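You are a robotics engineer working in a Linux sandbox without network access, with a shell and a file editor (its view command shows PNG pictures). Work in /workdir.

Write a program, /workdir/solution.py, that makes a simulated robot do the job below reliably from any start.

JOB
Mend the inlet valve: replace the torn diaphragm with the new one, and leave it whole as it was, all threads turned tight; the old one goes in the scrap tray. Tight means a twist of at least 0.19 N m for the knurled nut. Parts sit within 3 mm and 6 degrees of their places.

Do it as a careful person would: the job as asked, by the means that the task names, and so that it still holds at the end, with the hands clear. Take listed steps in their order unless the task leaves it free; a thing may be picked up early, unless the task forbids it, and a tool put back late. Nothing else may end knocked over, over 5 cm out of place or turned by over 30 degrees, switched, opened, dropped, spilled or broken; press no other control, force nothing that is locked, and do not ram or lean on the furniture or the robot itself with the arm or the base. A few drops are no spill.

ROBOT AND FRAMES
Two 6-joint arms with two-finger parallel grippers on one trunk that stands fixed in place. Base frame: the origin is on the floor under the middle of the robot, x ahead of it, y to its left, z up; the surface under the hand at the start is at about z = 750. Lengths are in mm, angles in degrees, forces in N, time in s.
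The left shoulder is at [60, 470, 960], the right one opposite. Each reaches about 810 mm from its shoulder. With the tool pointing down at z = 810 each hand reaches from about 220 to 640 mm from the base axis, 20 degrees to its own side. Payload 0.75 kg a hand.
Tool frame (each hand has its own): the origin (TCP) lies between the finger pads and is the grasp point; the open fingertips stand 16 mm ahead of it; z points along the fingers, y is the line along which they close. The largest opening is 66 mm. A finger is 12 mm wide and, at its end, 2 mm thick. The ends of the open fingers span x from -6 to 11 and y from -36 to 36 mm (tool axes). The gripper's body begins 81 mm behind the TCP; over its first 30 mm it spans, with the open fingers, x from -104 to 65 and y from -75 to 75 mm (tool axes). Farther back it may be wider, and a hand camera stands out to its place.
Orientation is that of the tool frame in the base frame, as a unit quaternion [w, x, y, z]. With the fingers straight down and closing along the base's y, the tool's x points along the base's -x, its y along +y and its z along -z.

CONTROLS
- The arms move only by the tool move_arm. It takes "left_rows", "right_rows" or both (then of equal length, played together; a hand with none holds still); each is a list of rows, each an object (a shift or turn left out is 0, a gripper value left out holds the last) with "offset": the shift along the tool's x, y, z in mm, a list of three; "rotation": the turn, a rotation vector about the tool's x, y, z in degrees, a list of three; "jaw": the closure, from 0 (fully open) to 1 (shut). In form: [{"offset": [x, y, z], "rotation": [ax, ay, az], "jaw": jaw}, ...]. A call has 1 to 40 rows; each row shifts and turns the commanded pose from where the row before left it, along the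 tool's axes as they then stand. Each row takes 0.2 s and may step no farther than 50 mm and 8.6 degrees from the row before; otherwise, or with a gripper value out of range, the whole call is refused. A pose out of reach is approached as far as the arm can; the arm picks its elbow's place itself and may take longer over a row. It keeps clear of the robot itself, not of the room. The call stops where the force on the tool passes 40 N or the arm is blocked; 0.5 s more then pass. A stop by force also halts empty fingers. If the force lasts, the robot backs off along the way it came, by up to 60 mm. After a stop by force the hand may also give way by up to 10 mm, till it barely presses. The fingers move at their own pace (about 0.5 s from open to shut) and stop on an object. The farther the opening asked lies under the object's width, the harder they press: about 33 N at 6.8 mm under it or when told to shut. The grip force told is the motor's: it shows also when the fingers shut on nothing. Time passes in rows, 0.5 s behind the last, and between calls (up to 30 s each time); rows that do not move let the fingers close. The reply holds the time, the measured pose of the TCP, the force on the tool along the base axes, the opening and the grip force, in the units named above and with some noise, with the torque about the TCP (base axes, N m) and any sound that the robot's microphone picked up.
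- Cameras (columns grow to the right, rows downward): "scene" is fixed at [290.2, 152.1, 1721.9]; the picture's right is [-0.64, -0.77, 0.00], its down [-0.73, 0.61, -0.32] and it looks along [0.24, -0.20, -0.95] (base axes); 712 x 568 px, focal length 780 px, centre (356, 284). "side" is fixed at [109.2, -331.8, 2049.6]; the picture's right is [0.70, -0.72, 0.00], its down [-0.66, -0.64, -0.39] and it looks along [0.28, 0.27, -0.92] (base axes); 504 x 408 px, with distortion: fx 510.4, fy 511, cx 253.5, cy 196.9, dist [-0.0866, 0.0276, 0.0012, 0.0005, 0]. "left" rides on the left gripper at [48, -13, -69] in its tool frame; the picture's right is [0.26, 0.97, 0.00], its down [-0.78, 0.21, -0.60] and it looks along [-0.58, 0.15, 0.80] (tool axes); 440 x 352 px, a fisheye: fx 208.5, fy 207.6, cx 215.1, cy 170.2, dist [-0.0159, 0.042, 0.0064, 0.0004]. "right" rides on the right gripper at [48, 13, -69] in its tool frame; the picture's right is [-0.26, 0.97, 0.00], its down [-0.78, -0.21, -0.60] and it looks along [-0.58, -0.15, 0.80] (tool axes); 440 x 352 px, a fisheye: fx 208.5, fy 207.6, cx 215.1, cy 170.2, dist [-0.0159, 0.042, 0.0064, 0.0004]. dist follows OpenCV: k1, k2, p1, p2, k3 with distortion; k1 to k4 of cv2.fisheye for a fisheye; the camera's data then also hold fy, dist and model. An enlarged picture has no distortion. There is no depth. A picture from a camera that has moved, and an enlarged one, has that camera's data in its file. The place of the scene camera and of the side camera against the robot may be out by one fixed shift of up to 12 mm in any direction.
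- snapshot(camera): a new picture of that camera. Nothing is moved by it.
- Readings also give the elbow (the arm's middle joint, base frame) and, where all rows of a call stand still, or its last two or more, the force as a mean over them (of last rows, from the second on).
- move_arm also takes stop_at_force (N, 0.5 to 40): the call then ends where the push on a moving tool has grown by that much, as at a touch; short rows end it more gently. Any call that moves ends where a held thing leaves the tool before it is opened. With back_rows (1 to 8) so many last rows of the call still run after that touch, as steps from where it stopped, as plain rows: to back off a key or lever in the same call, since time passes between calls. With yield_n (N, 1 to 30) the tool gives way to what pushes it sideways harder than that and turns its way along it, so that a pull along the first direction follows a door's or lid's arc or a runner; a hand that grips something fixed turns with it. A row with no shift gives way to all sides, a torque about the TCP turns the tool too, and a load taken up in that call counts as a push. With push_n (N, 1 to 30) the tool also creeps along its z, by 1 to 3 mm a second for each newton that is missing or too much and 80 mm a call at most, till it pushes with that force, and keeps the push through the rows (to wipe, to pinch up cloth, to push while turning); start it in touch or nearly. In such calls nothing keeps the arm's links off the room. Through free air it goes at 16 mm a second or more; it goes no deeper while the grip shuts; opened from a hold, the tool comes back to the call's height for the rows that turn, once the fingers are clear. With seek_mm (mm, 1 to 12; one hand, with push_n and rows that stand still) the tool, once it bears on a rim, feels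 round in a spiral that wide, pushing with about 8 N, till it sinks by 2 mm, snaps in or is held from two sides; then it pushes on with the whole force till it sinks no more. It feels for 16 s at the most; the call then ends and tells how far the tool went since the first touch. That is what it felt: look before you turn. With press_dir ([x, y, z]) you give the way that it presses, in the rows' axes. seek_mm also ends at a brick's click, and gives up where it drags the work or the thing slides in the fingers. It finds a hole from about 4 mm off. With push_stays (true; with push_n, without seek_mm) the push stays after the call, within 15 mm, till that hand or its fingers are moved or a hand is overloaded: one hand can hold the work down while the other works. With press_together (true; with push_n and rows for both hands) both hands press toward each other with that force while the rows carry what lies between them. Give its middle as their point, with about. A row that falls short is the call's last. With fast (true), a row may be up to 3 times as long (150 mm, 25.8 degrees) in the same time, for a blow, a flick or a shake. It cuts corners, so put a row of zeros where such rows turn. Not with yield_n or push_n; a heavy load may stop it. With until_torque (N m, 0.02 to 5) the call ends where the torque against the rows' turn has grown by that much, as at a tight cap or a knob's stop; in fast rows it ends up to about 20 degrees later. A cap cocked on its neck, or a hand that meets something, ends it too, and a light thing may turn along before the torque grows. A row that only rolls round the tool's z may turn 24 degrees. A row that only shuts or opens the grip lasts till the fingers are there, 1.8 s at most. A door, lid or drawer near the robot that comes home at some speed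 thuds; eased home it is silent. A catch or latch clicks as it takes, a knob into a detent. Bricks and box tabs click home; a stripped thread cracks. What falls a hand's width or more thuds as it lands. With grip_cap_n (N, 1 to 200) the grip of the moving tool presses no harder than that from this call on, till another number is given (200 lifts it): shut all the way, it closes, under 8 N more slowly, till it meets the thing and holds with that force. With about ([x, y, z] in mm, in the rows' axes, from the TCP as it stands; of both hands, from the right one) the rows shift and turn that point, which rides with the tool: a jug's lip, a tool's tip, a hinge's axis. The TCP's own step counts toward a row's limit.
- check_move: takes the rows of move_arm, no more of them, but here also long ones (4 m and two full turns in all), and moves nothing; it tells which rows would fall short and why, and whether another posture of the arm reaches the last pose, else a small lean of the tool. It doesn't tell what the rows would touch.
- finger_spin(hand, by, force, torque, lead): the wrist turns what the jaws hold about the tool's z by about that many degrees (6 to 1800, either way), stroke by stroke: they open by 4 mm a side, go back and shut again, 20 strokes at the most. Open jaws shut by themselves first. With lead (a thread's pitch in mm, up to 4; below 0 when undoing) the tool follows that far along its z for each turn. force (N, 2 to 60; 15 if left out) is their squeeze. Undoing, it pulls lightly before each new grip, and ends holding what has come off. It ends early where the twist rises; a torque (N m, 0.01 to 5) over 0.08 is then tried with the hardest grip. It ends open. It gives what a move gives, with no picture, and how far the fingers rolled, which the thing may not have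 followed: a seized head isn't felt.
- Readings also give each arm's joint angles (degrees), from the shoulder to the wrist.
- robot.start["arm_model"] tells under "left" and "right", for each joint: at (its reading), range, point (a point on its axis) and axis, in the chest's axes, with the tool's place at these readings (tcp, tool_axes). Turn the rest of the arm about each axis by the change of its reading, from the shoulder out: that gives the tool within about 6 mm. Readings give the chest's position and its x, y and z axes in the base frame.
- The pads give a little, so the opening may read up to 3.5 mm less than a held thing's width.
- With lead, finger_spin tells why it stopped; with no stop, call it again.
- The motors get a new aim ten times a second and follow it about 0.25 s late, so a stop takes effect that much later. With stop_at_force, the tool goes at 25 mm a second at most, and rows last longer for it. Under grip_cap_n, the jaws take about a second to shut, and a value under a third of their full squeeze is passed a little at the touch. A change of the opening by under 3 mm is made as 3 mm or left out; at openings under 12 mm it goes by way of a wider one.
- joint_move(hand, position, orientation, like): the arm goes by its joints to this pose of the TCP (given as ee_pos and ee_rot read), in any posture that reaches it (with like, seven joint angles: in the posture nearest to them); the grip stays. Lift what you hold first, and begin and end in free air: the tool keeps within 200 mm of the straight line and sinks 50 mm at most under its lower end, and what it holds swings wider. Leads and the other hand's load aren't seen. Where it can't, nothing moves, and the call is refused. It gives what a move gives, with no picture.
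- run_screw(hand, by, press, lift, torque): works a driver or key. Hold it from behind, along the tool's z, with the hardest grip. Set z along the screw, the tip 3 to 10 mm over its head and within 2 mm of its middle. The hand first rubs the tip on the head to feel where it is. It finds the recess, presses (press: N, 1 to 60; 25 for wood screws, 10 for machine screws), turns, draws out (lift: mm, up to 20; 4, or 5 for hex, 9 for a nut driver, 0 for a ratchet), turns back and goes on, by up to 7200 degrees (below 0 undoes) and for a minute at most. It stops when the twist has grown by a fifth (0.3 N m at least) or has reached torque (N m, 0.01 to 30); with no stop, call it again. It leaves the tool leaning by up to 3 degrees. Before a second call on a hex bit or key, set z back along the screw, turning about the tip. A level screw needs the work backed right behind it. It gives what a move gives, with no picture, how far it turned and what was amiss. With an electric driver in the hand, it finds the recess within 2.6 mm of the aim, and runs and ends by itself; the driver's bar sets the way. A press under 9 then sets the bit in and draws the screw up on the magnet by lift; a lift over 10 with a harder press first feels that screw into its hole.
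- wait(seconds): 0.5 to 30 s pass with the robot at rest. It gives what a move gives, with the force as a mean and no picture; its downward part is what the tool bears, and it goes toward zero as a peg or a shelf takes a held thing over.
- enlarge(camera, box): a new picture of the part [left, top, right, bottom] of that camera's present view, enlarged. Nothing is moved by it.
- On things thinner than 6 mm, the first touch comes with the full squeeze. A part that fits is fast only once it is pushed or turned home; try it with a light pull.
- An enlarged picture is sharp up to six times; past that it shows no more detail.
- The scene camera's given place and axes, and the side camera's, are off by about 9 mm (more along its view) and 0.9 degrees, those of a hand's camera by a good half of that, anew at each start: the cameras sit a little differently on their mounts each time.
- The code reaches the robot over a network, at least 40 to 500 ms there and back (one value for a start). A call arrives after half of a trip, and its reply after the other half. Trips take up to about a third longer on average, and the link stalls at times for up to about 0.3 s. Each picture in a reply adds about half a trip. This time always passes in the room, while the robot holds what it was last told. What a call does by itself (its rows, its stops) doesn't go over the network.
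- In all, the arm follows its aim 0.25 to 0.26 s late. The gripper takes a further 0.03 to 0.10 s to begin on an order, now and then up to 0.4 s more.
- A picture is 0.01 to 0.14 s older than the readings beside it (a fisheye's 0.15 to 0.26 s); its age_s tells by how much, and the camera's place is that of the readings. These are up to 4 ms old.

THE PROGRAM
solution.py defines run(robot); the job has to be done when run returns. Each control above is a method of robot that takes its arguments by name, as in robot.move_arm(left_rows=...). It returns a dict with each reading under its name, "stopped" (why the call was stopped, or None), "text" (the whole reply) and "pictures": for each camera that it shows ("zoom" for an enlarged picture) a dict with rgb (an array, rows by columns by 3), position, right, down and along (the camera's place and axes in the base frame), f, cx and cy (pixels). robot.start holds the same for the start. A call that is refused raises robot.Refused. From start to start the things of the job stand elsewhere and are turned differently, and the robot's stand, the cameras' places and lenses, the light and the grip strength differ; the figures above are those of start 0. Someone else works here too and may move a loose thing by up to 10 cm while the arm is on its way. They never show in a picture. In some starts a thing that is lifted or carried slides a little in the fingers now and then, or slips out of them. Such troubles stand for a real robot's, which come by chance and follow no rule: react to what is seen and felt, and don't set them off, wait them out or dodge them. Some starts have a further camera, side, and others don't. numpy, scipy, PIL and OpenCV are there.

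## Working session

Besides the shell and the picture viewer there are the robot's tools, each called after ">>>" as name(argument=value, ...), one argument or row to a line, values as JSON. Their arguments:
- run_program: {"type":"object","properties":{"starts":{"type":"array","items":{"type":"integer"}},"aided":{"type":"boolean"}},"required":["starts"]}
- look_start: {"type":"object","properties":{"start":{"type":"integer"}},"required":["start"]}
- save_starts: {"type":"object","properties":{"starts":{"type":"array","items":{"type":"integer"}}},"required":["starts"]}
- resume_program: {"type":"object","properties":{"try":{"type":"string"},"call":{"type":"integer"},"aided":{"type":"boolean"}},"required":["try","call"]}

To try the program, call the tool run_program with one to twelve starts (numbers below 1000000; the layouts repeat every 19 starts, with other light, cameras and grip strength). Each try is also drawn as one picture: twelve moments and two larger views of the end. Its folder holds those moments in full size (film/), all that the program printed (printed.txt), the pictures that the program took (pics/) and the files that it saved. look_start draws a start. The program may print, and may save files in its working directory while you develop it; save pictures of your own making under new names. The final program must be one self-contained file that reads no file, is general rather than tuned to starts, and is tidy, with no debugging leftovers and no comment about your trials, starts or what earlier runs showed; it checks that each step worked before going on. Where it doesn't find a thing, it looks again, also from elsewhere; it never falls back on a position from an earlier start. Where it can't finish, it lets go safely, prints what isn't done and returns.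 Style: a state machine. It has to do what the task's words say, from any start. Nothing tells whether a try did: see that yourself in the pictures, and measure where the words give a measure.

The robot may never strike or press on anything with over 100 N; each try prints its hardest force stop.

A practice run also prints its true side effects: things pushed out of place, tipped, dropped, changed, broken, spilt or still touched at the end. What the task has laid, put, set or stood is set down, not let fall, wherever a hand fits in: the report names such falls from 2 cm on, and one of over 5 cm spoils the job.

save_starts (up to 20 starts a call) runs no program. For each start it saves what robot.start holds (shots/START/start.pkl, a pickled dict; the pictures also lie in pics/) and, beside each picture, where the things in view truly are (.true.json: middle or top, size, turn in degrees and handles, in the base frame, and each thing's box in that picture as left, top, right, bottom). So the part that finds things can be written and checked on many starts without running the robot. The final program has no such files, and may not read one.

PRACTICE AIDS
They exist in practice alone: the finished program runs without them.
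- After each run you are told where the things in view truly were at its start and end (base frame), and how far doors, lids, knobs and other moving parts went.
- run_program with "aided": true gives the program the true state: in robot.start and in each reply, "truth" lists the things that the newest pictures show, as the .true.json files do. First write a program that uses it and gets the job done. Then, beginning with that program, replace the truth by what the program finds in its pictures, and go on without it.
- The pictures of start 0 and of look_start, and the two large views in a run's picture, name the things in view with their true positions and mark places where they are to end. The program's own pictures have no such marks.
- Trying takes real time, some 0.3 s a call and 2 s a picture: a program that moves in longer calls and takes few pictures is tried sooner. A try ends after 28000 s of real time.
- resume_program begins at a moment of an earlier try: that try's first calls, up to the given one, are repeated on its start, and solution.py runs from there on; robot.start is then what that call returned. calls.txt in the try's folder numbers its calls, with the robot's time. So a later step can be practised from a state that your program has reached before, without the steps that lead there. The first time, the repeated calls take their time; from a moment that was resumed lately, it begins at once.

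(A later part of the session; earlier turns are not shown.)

```bash
cd /workdir && cat src/j_ground.py
```

```text
# ---------------------------------------------------------------- the free places

CELL = 4.0
XS, YS = np.arange(120, 800, CELL), np.arange(-560, 560, CELL)
PLACES = np.dstack(np.meshgrid(XS, YS, indexing='ij'))
NUT_REACH = 566.0   # how far from a shoulder the fingers still point straight down on a nut with ease
FINGER_ROOM = 36.0


def outside(pose, half, points):
    """How far level points lie outside a rectangle; below zero inside it."""
    local = (np.asarray(points)[..., :2] - pose[:2, 3]) @ levelled(pose)[:2, :2]
    gaps = np.abs(local) - half
    return np.linalg.norm(np.maximum(gaps, 0), axis=-1) + np.minimum(gaps.max(-1), 0)


def floor_at(bench, places):
    """The height of the board or the table."""
    return bench.level - BOARD_THICKNESS * (outside(bench.board, BOARD_HALF, places) > 0)


def studs_of(valve):
    return apply(valve, [[x, 0, STUD_TOP] for x in (-STUD, STUD)])


def farther_stud(valve, arm):
    return apart(studs_of(valve), arm.chain.shoulder).max()


def find_board(snapshots, valve):
    """The board's pose, from the patch round the valve that is yellower than the table."""
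    wood = np.zeros(PLACES.shape[:2], bool)
    near = apart(PLACES, valve[:3, 3]) < 350
    for snapshot in snapshots:
        seen = snapshot.layer(snapshot.features(1.0), XS, YS, valve[2, 3])
        bright = seen[..., 0] > np.percentile(seen[near, 0], 85) - 1.8
        yellow = np.uint8(np.clip(100 + 25 * seen[..., 2], 0, 255))
        split = cv2.threshold(yellow[bright & near], 0, 255, cv2.THRESH_OTSU)[0]
        wood |= bright & (yellow > split)
    wood = cv2.morphologyEx(np.uint8(wood), cv2.MORPH_OPEN, np.ones((7, 7)))
    labels = cv2.connectedComponents(cv2.morphologyEx(wood, cv2.MORPH_CLOSE, np.ones((7, 7))))[1]
    counts = np.bincount(labels[near], minlength=2)[1:]
    patch = PLACES[labels == 1 + np.argmax(counts)]
    if len(patch) * CELL ** 2 < 2 * np.prod(BOARD_HALF):
        raise Trouble('the board is not in sight')
    middle, (length, width), angle = cv2.minAreaRect(np.float32(patch))
    pose = upright(*middle, valve[2, 3], (angle + 90 * (length < width)) * DEG)

    def misfit(trial):
        gaps = outside(trial, BOARD_HALF, PLACES[rim])
        return np.sum(np.where(wood[rim] > 0, 1, -1) * np.tanh(gaps / CELL))

    rim = np.abs(outside(pose, BOARD_HALF, PLACES)) < 40
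    for size in (8, 8, 8, 4, 4, 2, 2, 1):
        steps = [upright(size * x, size * y, 0, size * yaw / 300) for x, y, yaw in np.mgrid[-1:2, -1:2, -1:2].reshape(3, -1).T]
        pose = min((pose @ step for step in steps), key=misfit)
    return pose


class Ground:
    """Where the table and the board were seen bare, and how much level room there is round each place."""

    def __init__(self, bench, snapshots):
        self.bench = bench
        gaps = outside(bench.board, BOARD_HALF, PLACES)
        self.room = np.zeros(gaps.shape)
        for surface, height in ((gaps < 0, bench.level), (gaps > 0, bench.level - BOARD_THICKNESS)):
            bare = np.zeros(gaps.shape, bool)
            for snapshot in snapshots:
                seen = snapshot.layer(snapshot.features(1.0), XS, YS, height)
                plain = surface & (seen[..., 3] < 0.3 * EDGE_WEIGHT) & (seen[..., 0] > np.percentile(seen[gaps < 0, 0], 85) - 1.8)
                if np.sum(plain & (gaps < 80)) > 200:
                    usual = np.median(seen[plain & (gaps < 80)], axis=0)
                    bare |= plain & np.all(np.abs(seen - usual)[..., :3] < [1.1, 0.8, 0.8], axis=2)
            self.room = np.maximum(self.room, CELL * cv2.distanceTransform(np.pad(np.uint8(bare), 1), cv2.DIST_L2, 5)[1:-1, 1:-1])
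        self.spots = {}

    def is_open(self, place):
        """Whether a place lies on or by the bare surfaces, rather than among what else stands on the table."""
        return apart(PLACES[self.room > 20], place).min(initial=np.inf) < 90 or outside(self.bench.board, BOARD_HALF, place) < 10

    def strays(self, snapshots, part):
        """The places on the bare surfaces where all pictures show something unknown, the likeliest for a lost part first."""
        bench = self.bench
        points = np.dstack([PLACES, floor_at(bench, PLACES) + 5])
        least = np.full(self.room.shape, np.inf)
        for snapshot in snapshots:
            eye, seen = snapshot.camera[:3, 3], snapshot.layer(snapshot.features(1.0), XS, YS, points[..., 2])
            known = bench.meets(eye, points.reshape(-1, 3) - eye)[1].reshape(least.shape) > STUFF_NAMES.index('table')
            dark = seen[..., 0] < np.percentile(seen[self.room > 0, 0], 85) - 3.0
            hidden = cv2.dilate(cv2.morphologyEx(np.uint8(dark), cv2.MORPH_OPEN, np.ones((4, 4))) | known, np.ones((7, 7)))
            least = np.minimum(least, np.where(hidden, np.inf, seen[..., 3] / EDGE_WEIGHT))
        bare = (self.room > CELL) | (outside(bench.board, BOARD_HALF, PLACES) < -15)
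        count, labels = cv2.connectedComponents(cv2.erode(np.uint8(bare & np.isfinite(least) & (least > 0.5)), np.ones((2, 2))))
        patches = [points[labels == label] for label in range(1, count)]
        cells = np.pi * (part.size / CELL) ** 2
        patches.sort(key=lambda patch: abs(np.log(len(patch) / cells)) + apart(patch[0], part.local[:3, 3]) / 120)
        return [patch.mean(0) for patch in patches if len(patch) > 5 and self.is_open(patch.mean(0))]

    def reserve(self, part, arms, valves):
        """Choose a place for a part that the arms reach, clear of the valve at each of some poses."""
        bench = self.bench
        own = max(part.radius, FINGER_ROOM)
        others = [(other.radius, other.local[:3, 3]) for other in bench.lying() if other is not part]
        others += [(other.radius, spot[:3, 3]) for other, spot in self.spots.items() if other is not part]
        lack = 4 * np.maximum(part.radius + 10 - self.room, 0)
        cost = 0.5 * np.maximum(part.radius + 30 - self.room, 0) + 0.1 * apart(PLACES, valves[0][:3, 3])
        weight, margin = (0.9, 165) if part is bench.yoke else (0.4, 115)   # the yoke leaves the hand no choice of turn
        cost += weight * np.maximum(STAND_EDGE + margin - PLACES[..., 0], 0)
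        for radius, place in others:
            lack += np.maximum(own + max(radius, FINGER_ROOM) + 8 - apart(PLACES, place), 0)
        for arm in arms:
            reach = apart(PLACES, arm.chain.shoulder)
            lack += np.maximum(reach - 560, 0) + np.maximum(250 - reach, 0)
            cost += 0.3 * np.maximum(np.abs(reach - 410) - 70, 0)
        for stud in np.vstack([studs_of(valve) for valve in valves]):
            lack += np.maximum(part.radius + 80 - apart(PLACES, stud), 0)
            cost += np.maximum(145 - apart(PLACES, stud), 0)
        best = np.unravel_index(np.argmin(cost + 10 * lack), cost.shape)
        if lack[best] > 25:
            raise Trouble(f'there is no free place for the {part.name}')
        self.spots[part] = shift(*PLACES[best], floor_at(bench, PLACES[best]))
        return self.spots[part]

    def slide_for(self, arm):
        """The pose nearest to the valve's own at which an arm reaches both nuts and nothing is in the way."""
        bench, valve = self.bench, self.bench.survey.valve
        rim = apply(valve, [[x, y, 0] for x in np.linspace(-76, 76, 9) for y in np.linspace(-48, 48, 7)])[:, :2]
        slides = np.mgrid[-130:131:5, -130:131:5].reshape(2, -1).T
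        reach = apart(studs_of(valve)[:, :2] + slides[:, None], arm.chain.shoulder).max(1)
        cost = np.linalg.norm(slides, axis=1) + 3 * np.maximum(reach - NUT_REACH, 0) + 20 * np.maximum(reach - NUT_REACH - 10, 0)
        outward = unit((valve[:3, 3] - arm.chain.shoulder)[:2])
        cost += 2 * np.maximum(np.abs(slides @ [-outward[1], outward[0]]) - 0.15 * np.abs(slides @ outward) - 3, 0)
        cost += 3 * np.maximum(outside(bench.board, BOARD_HALF, rim + slides[:, None]).max(1) - 8, 0)
        for part in bench.lying():
            half = TRAY_HALF if part is bench.tray else np.full(2, 0.85 * part.radius)
            gaps = np.min([outside(part.local, half, rim + share * slides[:, None]) for share in (0.4, 0.7, 1)], axis=(0, 2))
            wanted = min(10, outside(part.local, half, rim).min())
            cost += np.minimum(10 * np.maximum(wanted - gaps, 0), 60 if part is bench.new else np.inf)
        if farther_stud(valve, arm) < NUT_REACH + 6:
            return valve
        return shift(*slides[np.argmin(cost)]) @ valve
```

```bash
cd /workdir && cat exp/reexam.py; for s in 111 106; do echo == $s; cat runs/068_start$s/printed.txt | head -20; grep -n "EXAMINE\|exam#\|FOUND\|DRILL\|strays" runs/068_start$s/trace.txt | cut -c1-150 | head -70; done
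```

```text
exec(open('/workdir/exp/off.py').read())
def reexam(e):
    part=[p for p in Bench(Survey([])).parts if p.name==e['part']][0]
    sights=[(View(pic_of(v)),v['cam'],v['others']) for v in e['views']]
    gs=[Guess(part,(part.solids if len(g['solids'])<=len(part.solids)+(part.solids is NUT) else g['solids'],None),f,spread(4,4,5,7,7,7)) for g,f in zip(e['guesses'],e['first'])]
    for s in sights:
        for g in gs: g.test(*s)
    gs=[g for g in gs if g.sightings]
    if not gs: return None,None
    b=max(gs,key=lambda g:g.merit); t=time.process_time(); r=b.refined(sights)
    _print(e['part'][:8],b.merit,_pose(b.pose),'=>',(r.merit,_pose(r.pose)) if r is not b else '','%.2f'%r.trust,list(r.sightings.values()),'%.1fs'%(time.process_time()-t))
    return b,r
if True:
  for a in sys.argv[1:]:
    run,ids=a.split(':'); X=ld(f'/workdir/runs/{run}/exams.pkl')
    for i in ids.split(','): reexam(X[int(i)])
== 111
DRILL yoke [414. -64. 907.] @384
strip: something has slipped out of the right hand @384
The yoke shows nowhere; it will be felt for where it came from. @553
strip: the yoke has slipped out of the fingers @570
recover: the valve is not to be found @596
recover: the valve is not to be found @622
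recover: the valve is not to be found @648
recover: the valve is not to be found @674
recover: the valve is not to be found @699
recover: the valve is not to be found @724
Not done: the new diaphragm is not fitted; the bonnet is not fitted; the spacer ring is not fitted; the coil is not fitted; the yoke is not fitted; the nuts are not tightened; the torn diaphragm is not in the scrap tray; strip was given up. @726
36:  93 EXAMINE left scrap tray t 155
37:  97   exam#0 173/0.85/L1; 173/0.85/L1; -169/0.15/L0
38: 100   exam#0 367/0.86/L1; 365/0.86/L1; -175/0.48/L3
39: 103   exam#0 503/0.81/L0; 501/0.81/L0; -225/0.38/L3
41: 103 FOUND scrap tray [404. 238. 757.] lean 0 yaw -89 on None 503 0.85
42: 103 EXAMINE left new diaphragm t 171
43: 107   exam#1 278/0.88/L0; 176/1.00/L140; -10/0.47/L131
44: 110   exam#1 508/0.85/L0; 111/0.29/L140; 9/0.91/L140
45: 113   exam#1 642/0.69/L0; 2/0.18/L140; -81/0.23/L140
48: 113 FOUND new diaphragm [407. 134. 758.] lean 0 yaw -0 on None 642 0.87
257: 384 PRINT DRILL yoke [414. -64. 907.]
262: 391 EXAMINE right yoke t 579
263: 395   exam#2 69/0.65/L3; 54/0.68/L15; 47/0.53/L1
264: 398   exam#2 63/0.47/L4; 27/0.93/L1; 0/0.00/L0
265: 401   exam#2 75/0.55/L3; 27/0.00/L1; 0/0.00/L0
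267: 410   strays [[512.0, 291.0, 762.0], [749.0, 277.0, 753.0], [540.0, 404.0, 753.0], [682.0, 374.0, 753.0], [325.0, -517.0, 753.0], [438.0, 503.0, 
268: 412 EXAMINE left yoke t 619
269: 416   exam#3 -81/0.33/L0; -88/0.36/L0
270: 423   exam#5 -74/0.05/L0; -79/0.30/L0; -95/0.23/L0
271: 423 EXAMINE left yoke t 636
272: 427   exam#6 -74/0.15/L0; -90/0.20/L0; -154/0.17/L0
273: 431   exam#7 -38/0.35/L0; -62/0.25/L0; -115/0.19/L0
274: 436   exam#8 -86/0.24/L0; -88/0.21/L0; -176/0.05/L0
275: 436 EXAMINE left yoke t 656
276: 446   exam#11 -252/0.02/L0
277: 448 EXAMINE right yoke t 680
278: 452   exam#12 15/0.00/L2; 8/0.53/L3; 0/0.00/L0
279: 456   exam#12 32/0.56/L3; 15/0.94/L0; 5/0.47/L3
280: 459   exam#12 68/0.74/L2; 15/0.00/L0; 0/0.00/L0
282: 459 EXAMINE right yoke t 698
283: 464   exam#13 -110/0.13/L0; -116/0.09/L0; -174/0.12/L0
284: 468   exam#14 -144/0.14/L0; -162/0.14/L0; -196/0.10/L0
285: 472   exam#15 -115/0.05/L0; -174/0.09/L0; -187/0.07/L0
286: 472 EXAMINE right yoke t 720
287: 476   exam#16 0/0.00/L0; -12/0.39/L0; -21/0.24/L0
288: 480   exam#17 0/0.00/L0; 0/0.00/L0; -38/0.05/L0
289: 484   exam#18 0/0.00/L0; 0/0.00/L0; 0/0.00/L0
290: 504   strays []
291: 506 EXAMINE right yoke t 773
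292: 510   exam#19 0/0.00/L0; 0/0.00/L0; -6/0.25/L0
293: 514   exam#20 29/0.00/L4; 0/0.00/L0; 0/0.00/L0
294: 517   exam#20 29/0.00/L4; 0/0.00/L0; -6/0.00/L0
296: 520 EXAMINE left yoke t 798
297: 524   exam#21 -137/0.09/L0; -166/0.11/L0; -194/0.05/L0
298: 528   exam#22 -161/0.12/L0; -165/0.11/L0; -186/0.09/L0
299: 532   exam#23 -168/0.13/L0; -171/0.13/L0; -191/0.10/L0
300: 532 EXAMINE left yoke t 816
301: 536   exam#24 14/0.67/L4; 8/0.80/L0; -12/0.43/L0
302: 539   exam#24 53/0.93/L1; 15/0.82/L0; 11/0.65/L4
303: 542   exam#24 117/0.87/L1; 26/0.55/L2; 15/0.00/L0
305: 542 EXAMINE left yoke t 839
306: 546   exam#25 -7/0.48/L14; -22/0.46/L7; -38/0.40/L0
307: 550   exam#25 -31/0.45/L14; -58/0.42/L7; -150/0.26/L0
308: 553   exam#25 -89/0.34/L14; -163/0.21/L7; -252/0.24/L0
== 106
DRILL yoke [425.  62. 912.] @380
strip: something has slipped out of the left hand @380
DRILL bonnet [477. 147. 905.] @465
strip: something has slipped out of the left hand @465
The bonnet shows nowhere; it will be felt for where it came from. @687
strip: the hand does not get down to the bonnet @698
The spacer ring shows nowhere; it will be felt for where it came from. @1162
strip: no hand gets at the bonnet @1162
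The bonnet shows nowhere; it will be felt for where it came from. @1386
strip: no hand gets at the bonnet @1386
recover: the valve is not to be found @1412
recover: the valve is not to be found @1438
recover: the valve is not to be found @1463
Not done: the new diaphragm is not fitted; the bonnet is not fitted; the spacer ring is not fitted; the coil is not fitted; the yoke is not fitted; the nuts are not tightened; the torn diaphragm is not in the scrap tray; strip was given up. @1465
39:  94 EXAMINE left scrap tray t 169
40:  98   exam#0 211/0.94/L1; 211/0.94/L1; -62/0.37/L0
41: 101   exam#0 385/0.88/L1; 366/0.84/L2; -78/0.45/L2
42: 104   exam#0 494/0.77/L3; 464/0.74/L2; -127/0.39/L2
44: 104 FOUND scrap tray [422. 202. 757.] lean 3 yaw -86 on None 494 0.91
45: 106 EXAMINE right new diaphragm t 200
46: 110   exam#1 289/0.88/L0; 161/0.97/L142; 12/0.53/L137
47: 113   exam#1 547/0.86/L0; 96/0.31/L142; -76/0.23/L137
48: 116   exam#1 812/0.86/L0; 28/0.30/L142; 2/1.00/L139
51: 116 FOUND new diaphragm [ 420. -156.  760.] lean 0 yaw 1 on None 812 0.88
261: 380 PRINT DRILL yoke [425.  62. 912.]
269: 390 EXAMINE left yoke t 644
270: 394   exam#2 191/0.81/L1; 188/0.92/L1; 163/0.77/L1
271: 397   exam#2 272/0.87/L1; 266/0.86/L1; 241/0.86/L1
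272: 400   exam#2 394/0.99/L1; 388/0.99/L1; 363/0.99/L1
275: 400 FOUND yoke [424.  61. 855.] lean 0 yaw -106 on valve 394 0.94
312: 465 PRINT DRILL bonnet [477. 147. 905.]
320: 483   strays [[459.0, 162.0, 766.0], [766.0, 490.0, 757.0], [717.0, -334.0, 757.0], [767.0, -211.0, 757.0], [329.0, -67.0, 757.0], [589.0, -255.0
321: 483 EXAMINE left bonnet t 790
322: 487   exam#3 0/0.00/L125-sp; -14/0.28/L125; -19/0.26/L125-sp
323: 491   exam#4 1/0.49/L100-sp; 1/0.51/L101; -30/0.03/L125-sp
324: 494   exam#4 -74/0.06/L125-sp; -91/0.06/L125; -96/0.05/L100-sp
326: 494 EXAMINE left bonnet t 813
327: 498   exam#5 -27/0.35/L0-sp; -37/0.32/L0-sp; -44/0.17/L105
328: 502   exam#6 -11/0.24/L125-sp; -14/0.00/L125-sp; -15/0.13/L125-sp
329: 506   exam#7 5/0.55/L122-sp; -64/0.27/L0-sp; -85/0.13/L125
331: 509 EXAMINE right bonnet t 848
332: 513   exam#8 -46/0.02/L125-sp; -51/0.14/L125; -63/0.03/L125-sp
333: 521   exam#10 -9/0.09/L125-sp; -10/0.40/L125; -27/0.06/L125
334: 521 EXAMINE right bonnet t 869
335: 525   exam#11 -22/0.03/L125-sp; -24/0.00/L125; -31/0.35/L125-sp
336: 530   exam#12 5/0.59/L105-sp; -12/0.32/L105; -13/0.42/L105-sp
337: 534   exam#13 -39/0.30/L125-sp; -42/0.30/L125; -43/0.26/L125-sp
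338: 536 EXAMINE left bonnet t 908
339: 540   exam#14 -35/0.23/L125; -37/0.05/L125-sp; -44/0.24/L125-sp
340: 544   exam#15 -35/0.33/L0-sp; -47/0.15/L125; -63/0.00/L125-sp
341: 548   exam#16 -44/0.04/L105-sp; -73/0.23/L125-sp; -73/0.22/L125
342: 548 EXAMINE left bonnet t 929
343: 552   exam#17 -39/0.37/L105-sp; -39/0.37/L105-sp; -48/0.02/L105-sp
344: 556   exam#18 -17/0.05/L125-sp; -37/0.29/L0-sp; -41/0.05/L125-sp
345: 560   exam#19 9/0.55/L121-sp; -14/0.39/L125; -64/0.20/L125-sp
347: 581   strays [[462.0, 162.0, 766.0], [390.0, 168.0, 766.0], [328.0, -66.0, 757.0], [755.0, 427.0, 757.0], [779.0, 164.0, 757.0]]
348: 583 EXAMINE left bonnet t 993
349: 587   exam#20 2/0.21/L125; 2/0.21/L125; 0/0.00/L125-sp
350: 591   exam#21 -2/0.51/L103-sp; -4/0.32/L100; -55/0.09/L105-sp
351: 594   exam#21 -99/0.11/L125-sp; -99/0.11/L125-sp; -106/0.03/L103-sp
353: 594 EXAMINE left bonnet t 1014
354: 598   exam#22 0/0.00/L125-sp; -1/0.44/L125-sp; -15/0.22/L125-sp
355: 602   exam#23 -4/0.47/L122; -6/0.22/L125; -16/0.28/L125
356: 605   exam#23 -58/0.15/L125-sp; -63/0.00/L125-sp; -63/0.00/L125
358: 607 EXAMINE right bonnet t 1047
359: 611   exam#24 -13/0.29/L125-sp; -13/0.17/L125-sp; -26/0.19/L105
360: 615   exam#25 -39/0.02/L125-sp; -66/0.00/L125-sp; -67/0.09/L125-sp
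361: 619   exam#26 -71/0.07/L125-sp; -80/0.01/L125-sp; -86/0.05/L105
362: 622 EXAMINE left bonnet t 1077
363: 626   exam#27 -22/0.33/L105-sp; -28/0.36/L105-sp; -41/0.15/L105
364: 630   exam#28 -27/0.25/L105-sp; -47/0.25/L125-sp; -70/0.18/L105
365: 634   exam#29 -17/0.32/L125-sp; -17/0.32/L125-sp; -20/0.42/L105-sp
366: 634 EXAMINE left bonnet t 1099
367: 639   exam#30 -20/0.41/L125-sp; -27/0.33/L0-sp; -35/0.36/L125-sp
368: 643   exam#31 0/0.00/L0; 0/0.00/L0-sp; 0/0.00/L0-sp
369: 647   exam#32 0/0.00/L0-sp; 0/0.50/L105-sp; -2/0.42/L3-sp
372: 649 EXAMINE right bonnet t 1145
373: 653   exam#33 -20/0.08/L125-sp; -26/0.00/L125-sp; -49/0.00/L125
374: 657   exam#34 10/0.53/L130-sp; 10/0.53/L130; 10/0.53/L130-sp
375: 660   exam#34 -15/0.00/L131-sp; -17/0.00/L125-sp; -20/0.00/L125-sp
377: 663 EXAMINE left bonnet t 1201
378: 667   exam#35 0/0.00/L105-sp; 0/0.00/L105; 0/0.00/L125-sp
379: 671   exam#36 0/0.00/L105-sp; 0/0.00/L105; 0/0.00/L0-sp
380: 675   exam#37 35/0.76/L0-sp; 21/0.62/L2-sp; 19/0.62/L0-sp
```

```bash
cd /workdir && cat src/d_vision.py | sed -n 1,200p
```

```text
# ---------------------------------------------------------------- fitting models to pictures

def log_colour(rgb):
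    """Brightness, red against green and yellow against blue, all as logarithms."""
    return np.log(np.asarray(rgb, np.float32) + 10) @ np.float32([[1 / 3, 1, 0.5], [1 / 3, -1, 0.5], [1 / 3, 0, -1]])


# Each stuff's usual colour, and how far its brightness and its two hues stray.
STUFFS = {
    'wood': ((160, 115, 70), (0.25, 0.06, 0.10)),
    'table': ((160, 148, 128), (0.30, 0.06, 0.10)),
    'green': ((55, 72, 52), (0.25, 0.07, 0.10)),
    'white': ((200, 185, 162), (0.35, 0.06, 0.10)),
    'black': ((40, 34, 30), (0.45, 0.12, 0.14)),
    'red': ((140, 30, 24), (0.35, 0.20, 0.15)),
    'tray': ((200, 60, 45), (0.35, 0.20, 0.15)),
    'blue': ((25, 55, 115), (0.40, 0.22, 0.35)),
    'brown': ((95, 62, 40), (0.35, 0.10, 0.14)),
    'copper': ((170, 85, 40), (0.55, 0.18, 0.25)),
    'brass': ((150, 100, 30), (0.55, 0.14, 0.30)),
    'steel': ((160, 140, 125), (0.70, 0.20, 0.22)),
    'finger': ((22, 19, 16), (0.45, 0.15, 0.20)),
    'any': ((110, 95, 80), (1.00, 0.40, 0.45)),
}
STUFF_NAMES = list(STUFFS)
STUFF_MEAN = log_colour([colour for colour, _ in STUFFS.values()])
STUFF_VAR = np.square([stray for _, stray in STUFFS.values()])
GROUNDS = ('wood', 'table', 'tray')


def cast(scene, rays, backdrop=0.0):
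    """How far unit rays from the origin go in a scene, a list of (solids, pose), and what stuff they meet.

    The ground counts as lying farther off by backdrop, so that it hides nothing of a model that is guessed too low.
    """
    far = np.full(len(rays), np.inf)
    stuff = np.full(len(rays), STUFF_NAMES.index('any'))
    for solids, pose in scene:
        eye, local = inv(pose)[:3, 3], rays @ pose[:3, :3]
        for solid in solids:
            reach = solid.hit(eye, local) + backdrop * (solid.stuff in GROUNDS)
            nearer = reach < far
            far[nearer], stuff[nearer] = reach[nearer], STUFF_NAMES.index(solid.stuff)
    return far, stuff


class View:
    """A pinhole picture."""

    def __init__(self, picture):
        self.rgb = cv2.GaussianBlur(picture['rgb'].astype(np.float32), (0, 0), 0.6)
        self.f = picture['f']
        self.centre = np.array([picture['cx'], picture['cy']]) - 0.5
        self.size = np.array(self.rgb.shape[1::-1])

    def project(self, points):
        return self.f * points[:, :2] / np.maximum(points[:, 2:], 1.0) + self.centre

    def rays(self, pixels):
        return unit(np.c_[(pixels - self.centre) / self.f, np.ones(len(pixels))])

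    def inside(self, pixels, margin=0):
        return np.all((pixels >= margin) & (pixels <= self.size - 1 - margin), axis=-1)

    def colours(self, pixels):
        pixels = np.float32(pixels)
        return cv2.remap(self.rgb, pixels[..., 0], pixels[..., 1], cv2.INTER_LINEAR, borderMode=cv2.BORDER_REPLICATE)


class Edges:
    """Points on a model's visible edges, with the change of colour that is to be expected across each."""

    def __init__(self, view, solids, pose, others, spacing=4.0, guard=3.0):
        eye = inv(pose)[:3, 3]
        points, normals, creased = [np.zeros((0, 3))], [np.zeros((0, 2))], []
        for solid in solids:
            edges = solid.outline(eye)
            if not solid.fit or not len(edges):
                continue
            seen = apply(pose, solid.corners)
            edges = edges[(seen[edges, 2] > 10).all(1)]
            pixels = view.project(seen)
            step = pixels[edges[:, 1]] - pixels[edges[:, 0]]
            length = np.linalg.norm(step, axis=1)
            ends = np.cumsum(length)
            marks = np.arange(spacing / 2, length.sum(), spacing)
            which = np.searchsorted(ends, marks)
            part = 1 - (ends[which] - marks) / length[which]
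            first, second = solid.corners[edges[which, 0]], solid.corners[edges[which, 1]]
            points.append(first + part[:, None] * (second - first))
            normals.append(unit(step[which])[:, ::-1] * [1, -1])
            creased += [solid.creases] * len(which)
        points, normals, creased = np.vstack(points), np.vstack(normals), np.array(creased, bool)
        seen = apply(pose, points)
        pixels = view.project(seen)
        keep = view.inside(pixels, 3)
        points, normals, creased, seen, pixels = (a[keep] for a in (points, normals, creased, seen, pixels))
        probes = np.vstack([pixels + side * normals for side in (-guard, -1.0, 1.0, guard)])
        far, stuff = (a.reshape(4, -1) for a in cast([(solids, pose)] + others, view.rays(probes), 1000))
        depth = np.linalg.norm(seen, axis=1)
        slack = 1.5 + 4 * depth / view.f
        keep = (far > depth - slack)[1:3].all(0) & (stuff[0] == stuff[1]) & (stuff[2] == stuff[3])
        keep &= (stuff[1] != stuff[2]) | creased
        self.points, self.normals = points[keep], normals[keep]
        before, after = stuff[1, keep], stuff[2, keep]
        self.change = (STUFF_MEAN[after] - STUFF_MEAN[before]) * [0.85, 0.65, 0.62]
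        self.stray = STUFF_VAR[after] + STUFF_VAR[before] + np.square(self.change * [0.15, 0.3, 0.3])

    def scan(self, view, pixels, reach, pitch=0.5):
        """Look across each edge. Gives the offsets, the contrast and how well each place matches."""
        lag = int(round(2 / pitch))
        offsets = np.arange(-int(reach / pitch) - lag, int(reach / pitch) + lag + 1) * pitch
        line = pixels[:, None] + offsets[None, :, None] * self.normals[:, None]
        along = 1.2 * self.normals[:, None, ::-1] * [1, -1]
        rgb = (view.colours(line - along) + view.colours(line) + view.colours(line + along)) / 3
        tone = log_colour(rgb)
        change = tone[:, 2 * lag:] - tone[:, :-2 * lag]
        size = np.sum(np.square(change / np.float32([0.22, 0.10, 0.16])), axis=2)
        odd = np.sum(np.square(change - self.change[:, None]) / self.stray[:, None], axis=2)
        match = size / (1 + size) / (1 + odd / 6) ** 3 * view.inside(line[:, lag:-lag], 2)
        contrast = np.linalg.norm(rgb[:, lag + 1:1 - lag] - rgb[:, lag - 1:-lag - 1], axis=2)
        return offsets[lag:-lag], contrast, match


class Fit:
    """A model's pose in the camera's frame, its information matrix, and how many of its edge points were found and missed."""

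    def __init__(self, pose, info=None, count=0, missed=0):
        self.pose, self.count, self.missed = pose, count, missed
        self.share = count / max(count + missed, 1)
        self.info = np.zeros((6, 6)) if info is None else info


def edge_slopes(view, edges, pose):
    """Pixels of the edge points, and how they move across their edges with the model's own six motions."""
    seen = apply(pose, edges.points)
    pixels = view.project(seen)
    across = np.c_[edges.normals, -np.sum(edges.normals * seen[:, :2], axis=1) / seen[:, 2]] * view.f / seen[:, 2:]
    across = across @ pose[:3, :3]
    return pixels, np.c_[across, np.cross(edges.points, across)]


def coarse_pose(view, solids, guess, prior, others):
    """The best of many poses drawn round the guess, narrowed down in a few rounds."""
    edges = Edges(view, solids, guess, others, spacing=7.0)
    if len(edges.points) < 8:
        return guess
    pixels, slopes = edge_slopes(view, edges, guess)
    sway = np.sqrt(np.einsum('ij,jk,ik->i', slopes, prior, slopes))
    reach = float(np.clip(3 * np.percentile(sway, 80), 6, 90))
    offsets, _, match = edges.scan(view, pixels, reach, pitch=1.0)
    match = np.float32(np.pad(match - match.mean(1, keepdims=True), ((0, 0), (1, 1))))
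    rng, rows = np.random.default_rng(0), np.arange(len(pixels))
    root = np.linalg.cholesky(prior)
    draws = np.vstack([np.zeros(6), 1.2 * rng.standard_normal((2500, 6))])
    for blur in (reach / 8, reach / 16, reach / 32, reach / 64):
        soft = cv2.GaussianBlur(match, (0, 1), max(blur, 0.8))
        soft /= max(float(np.percentile(soft.max(1), 75)), 1e-3)
        moved = np.rint(draws @ root.T @ slopes.T - offsets[0] + 1).astype(int)
        score = soft[rows, np.clip(moved, 0, soft.shape[1] - 1)].mean(1) - 0.004 * np.sum(draws ** 2, axis=1)
        best = draws[np.argsort(-score)[:25]]
        gain = root.T @ slopes.T @ slopes @ root / len(rows) / max(blur, 1.0) ** 2
        jitter = np.linalg.cholesky(np.linalg.inv(2 * gain + 4 * np.eye(6)))
        draws = np.vstack([best, np.repeat(best, 60, axis=0) + rng.standard_normal((1500, 6)) @ jitter.T])
    return guess @ from_vector(root @ best[0])


def edge_offsets(view, edges, pixels, width):
    """For each edge point the offset to the likeliest edge in the picture, and that edge's worth."""
    offsets, contrast, match = edges.scan(view, pixels, 2.5 * width + 1)
    peak = (contrast[:, 1:-1] >= contrast[:, :-2]) & (contrast[:, 1:-1] > contrast[:, 2:])
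    strength = contrast[:, 1:-1] / (contrast.max(1, keepdims=True) + 1e-6)
    worth = peak * match[:, 1:-1] * np.sqrt(strength)
    best = np.argmax(worth * np.exp(-0.5 * (offsets[1:-1] / width) ** 2), axis=1)
    rows = np.arange(len(best))
    low, top, high = (contrast[rows, best + k] for k in range(3))
    return offsets[best + 1] + 0.25 * (high - low) / np.maximum(2 * top - low - high, 1e-3), worth[rows, best]


def fit_model(view, solids, guess, prior, others=()):
    """Fit a model to the picture, from a guess whose covariance in the model's own axes is prior."""
    others = list(others)
    pose = coarse_pose(view, solids, guess, prior, others)
    firmness = np.linalg.inv(prior)
    for width in (4.0, 2.5, 1.6):
        edges = Edges(view, solids, pose, others)
        if len(edges.points) < 8:
            return Fit(pose)
        noise = np.hypot(0.5, 0.12 * view.f / np.linalg.norm(pose[:3, 3]))
        for _ in range(3):
            pixels, slopes = edge_slopes(view, edges, pose)
            offset, worth = edge_offsets(view, edges, pixels, width * noise / 0.6)
            weight = np.minimum(worth / 0.4, 1) / (1 + (offset / (0.8 * width * noise)) ** 2) ** 2 / (3 * noise) ** 2
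            info = slopes.T @ (weight[:, None] * slopes)
            pull = slopes.T @ (weight * offset) - firmness @ to_vector(inv(guess) @ pose)
            pose = pose @ from_vector(np.linalg.solve(info + firmness, pull))
    found = (worth > 0.12) & (np.abs(offset) < 2.2 * noise)
    return Fit(pose, info, int(found.sum()), int((~found).sum()))
```

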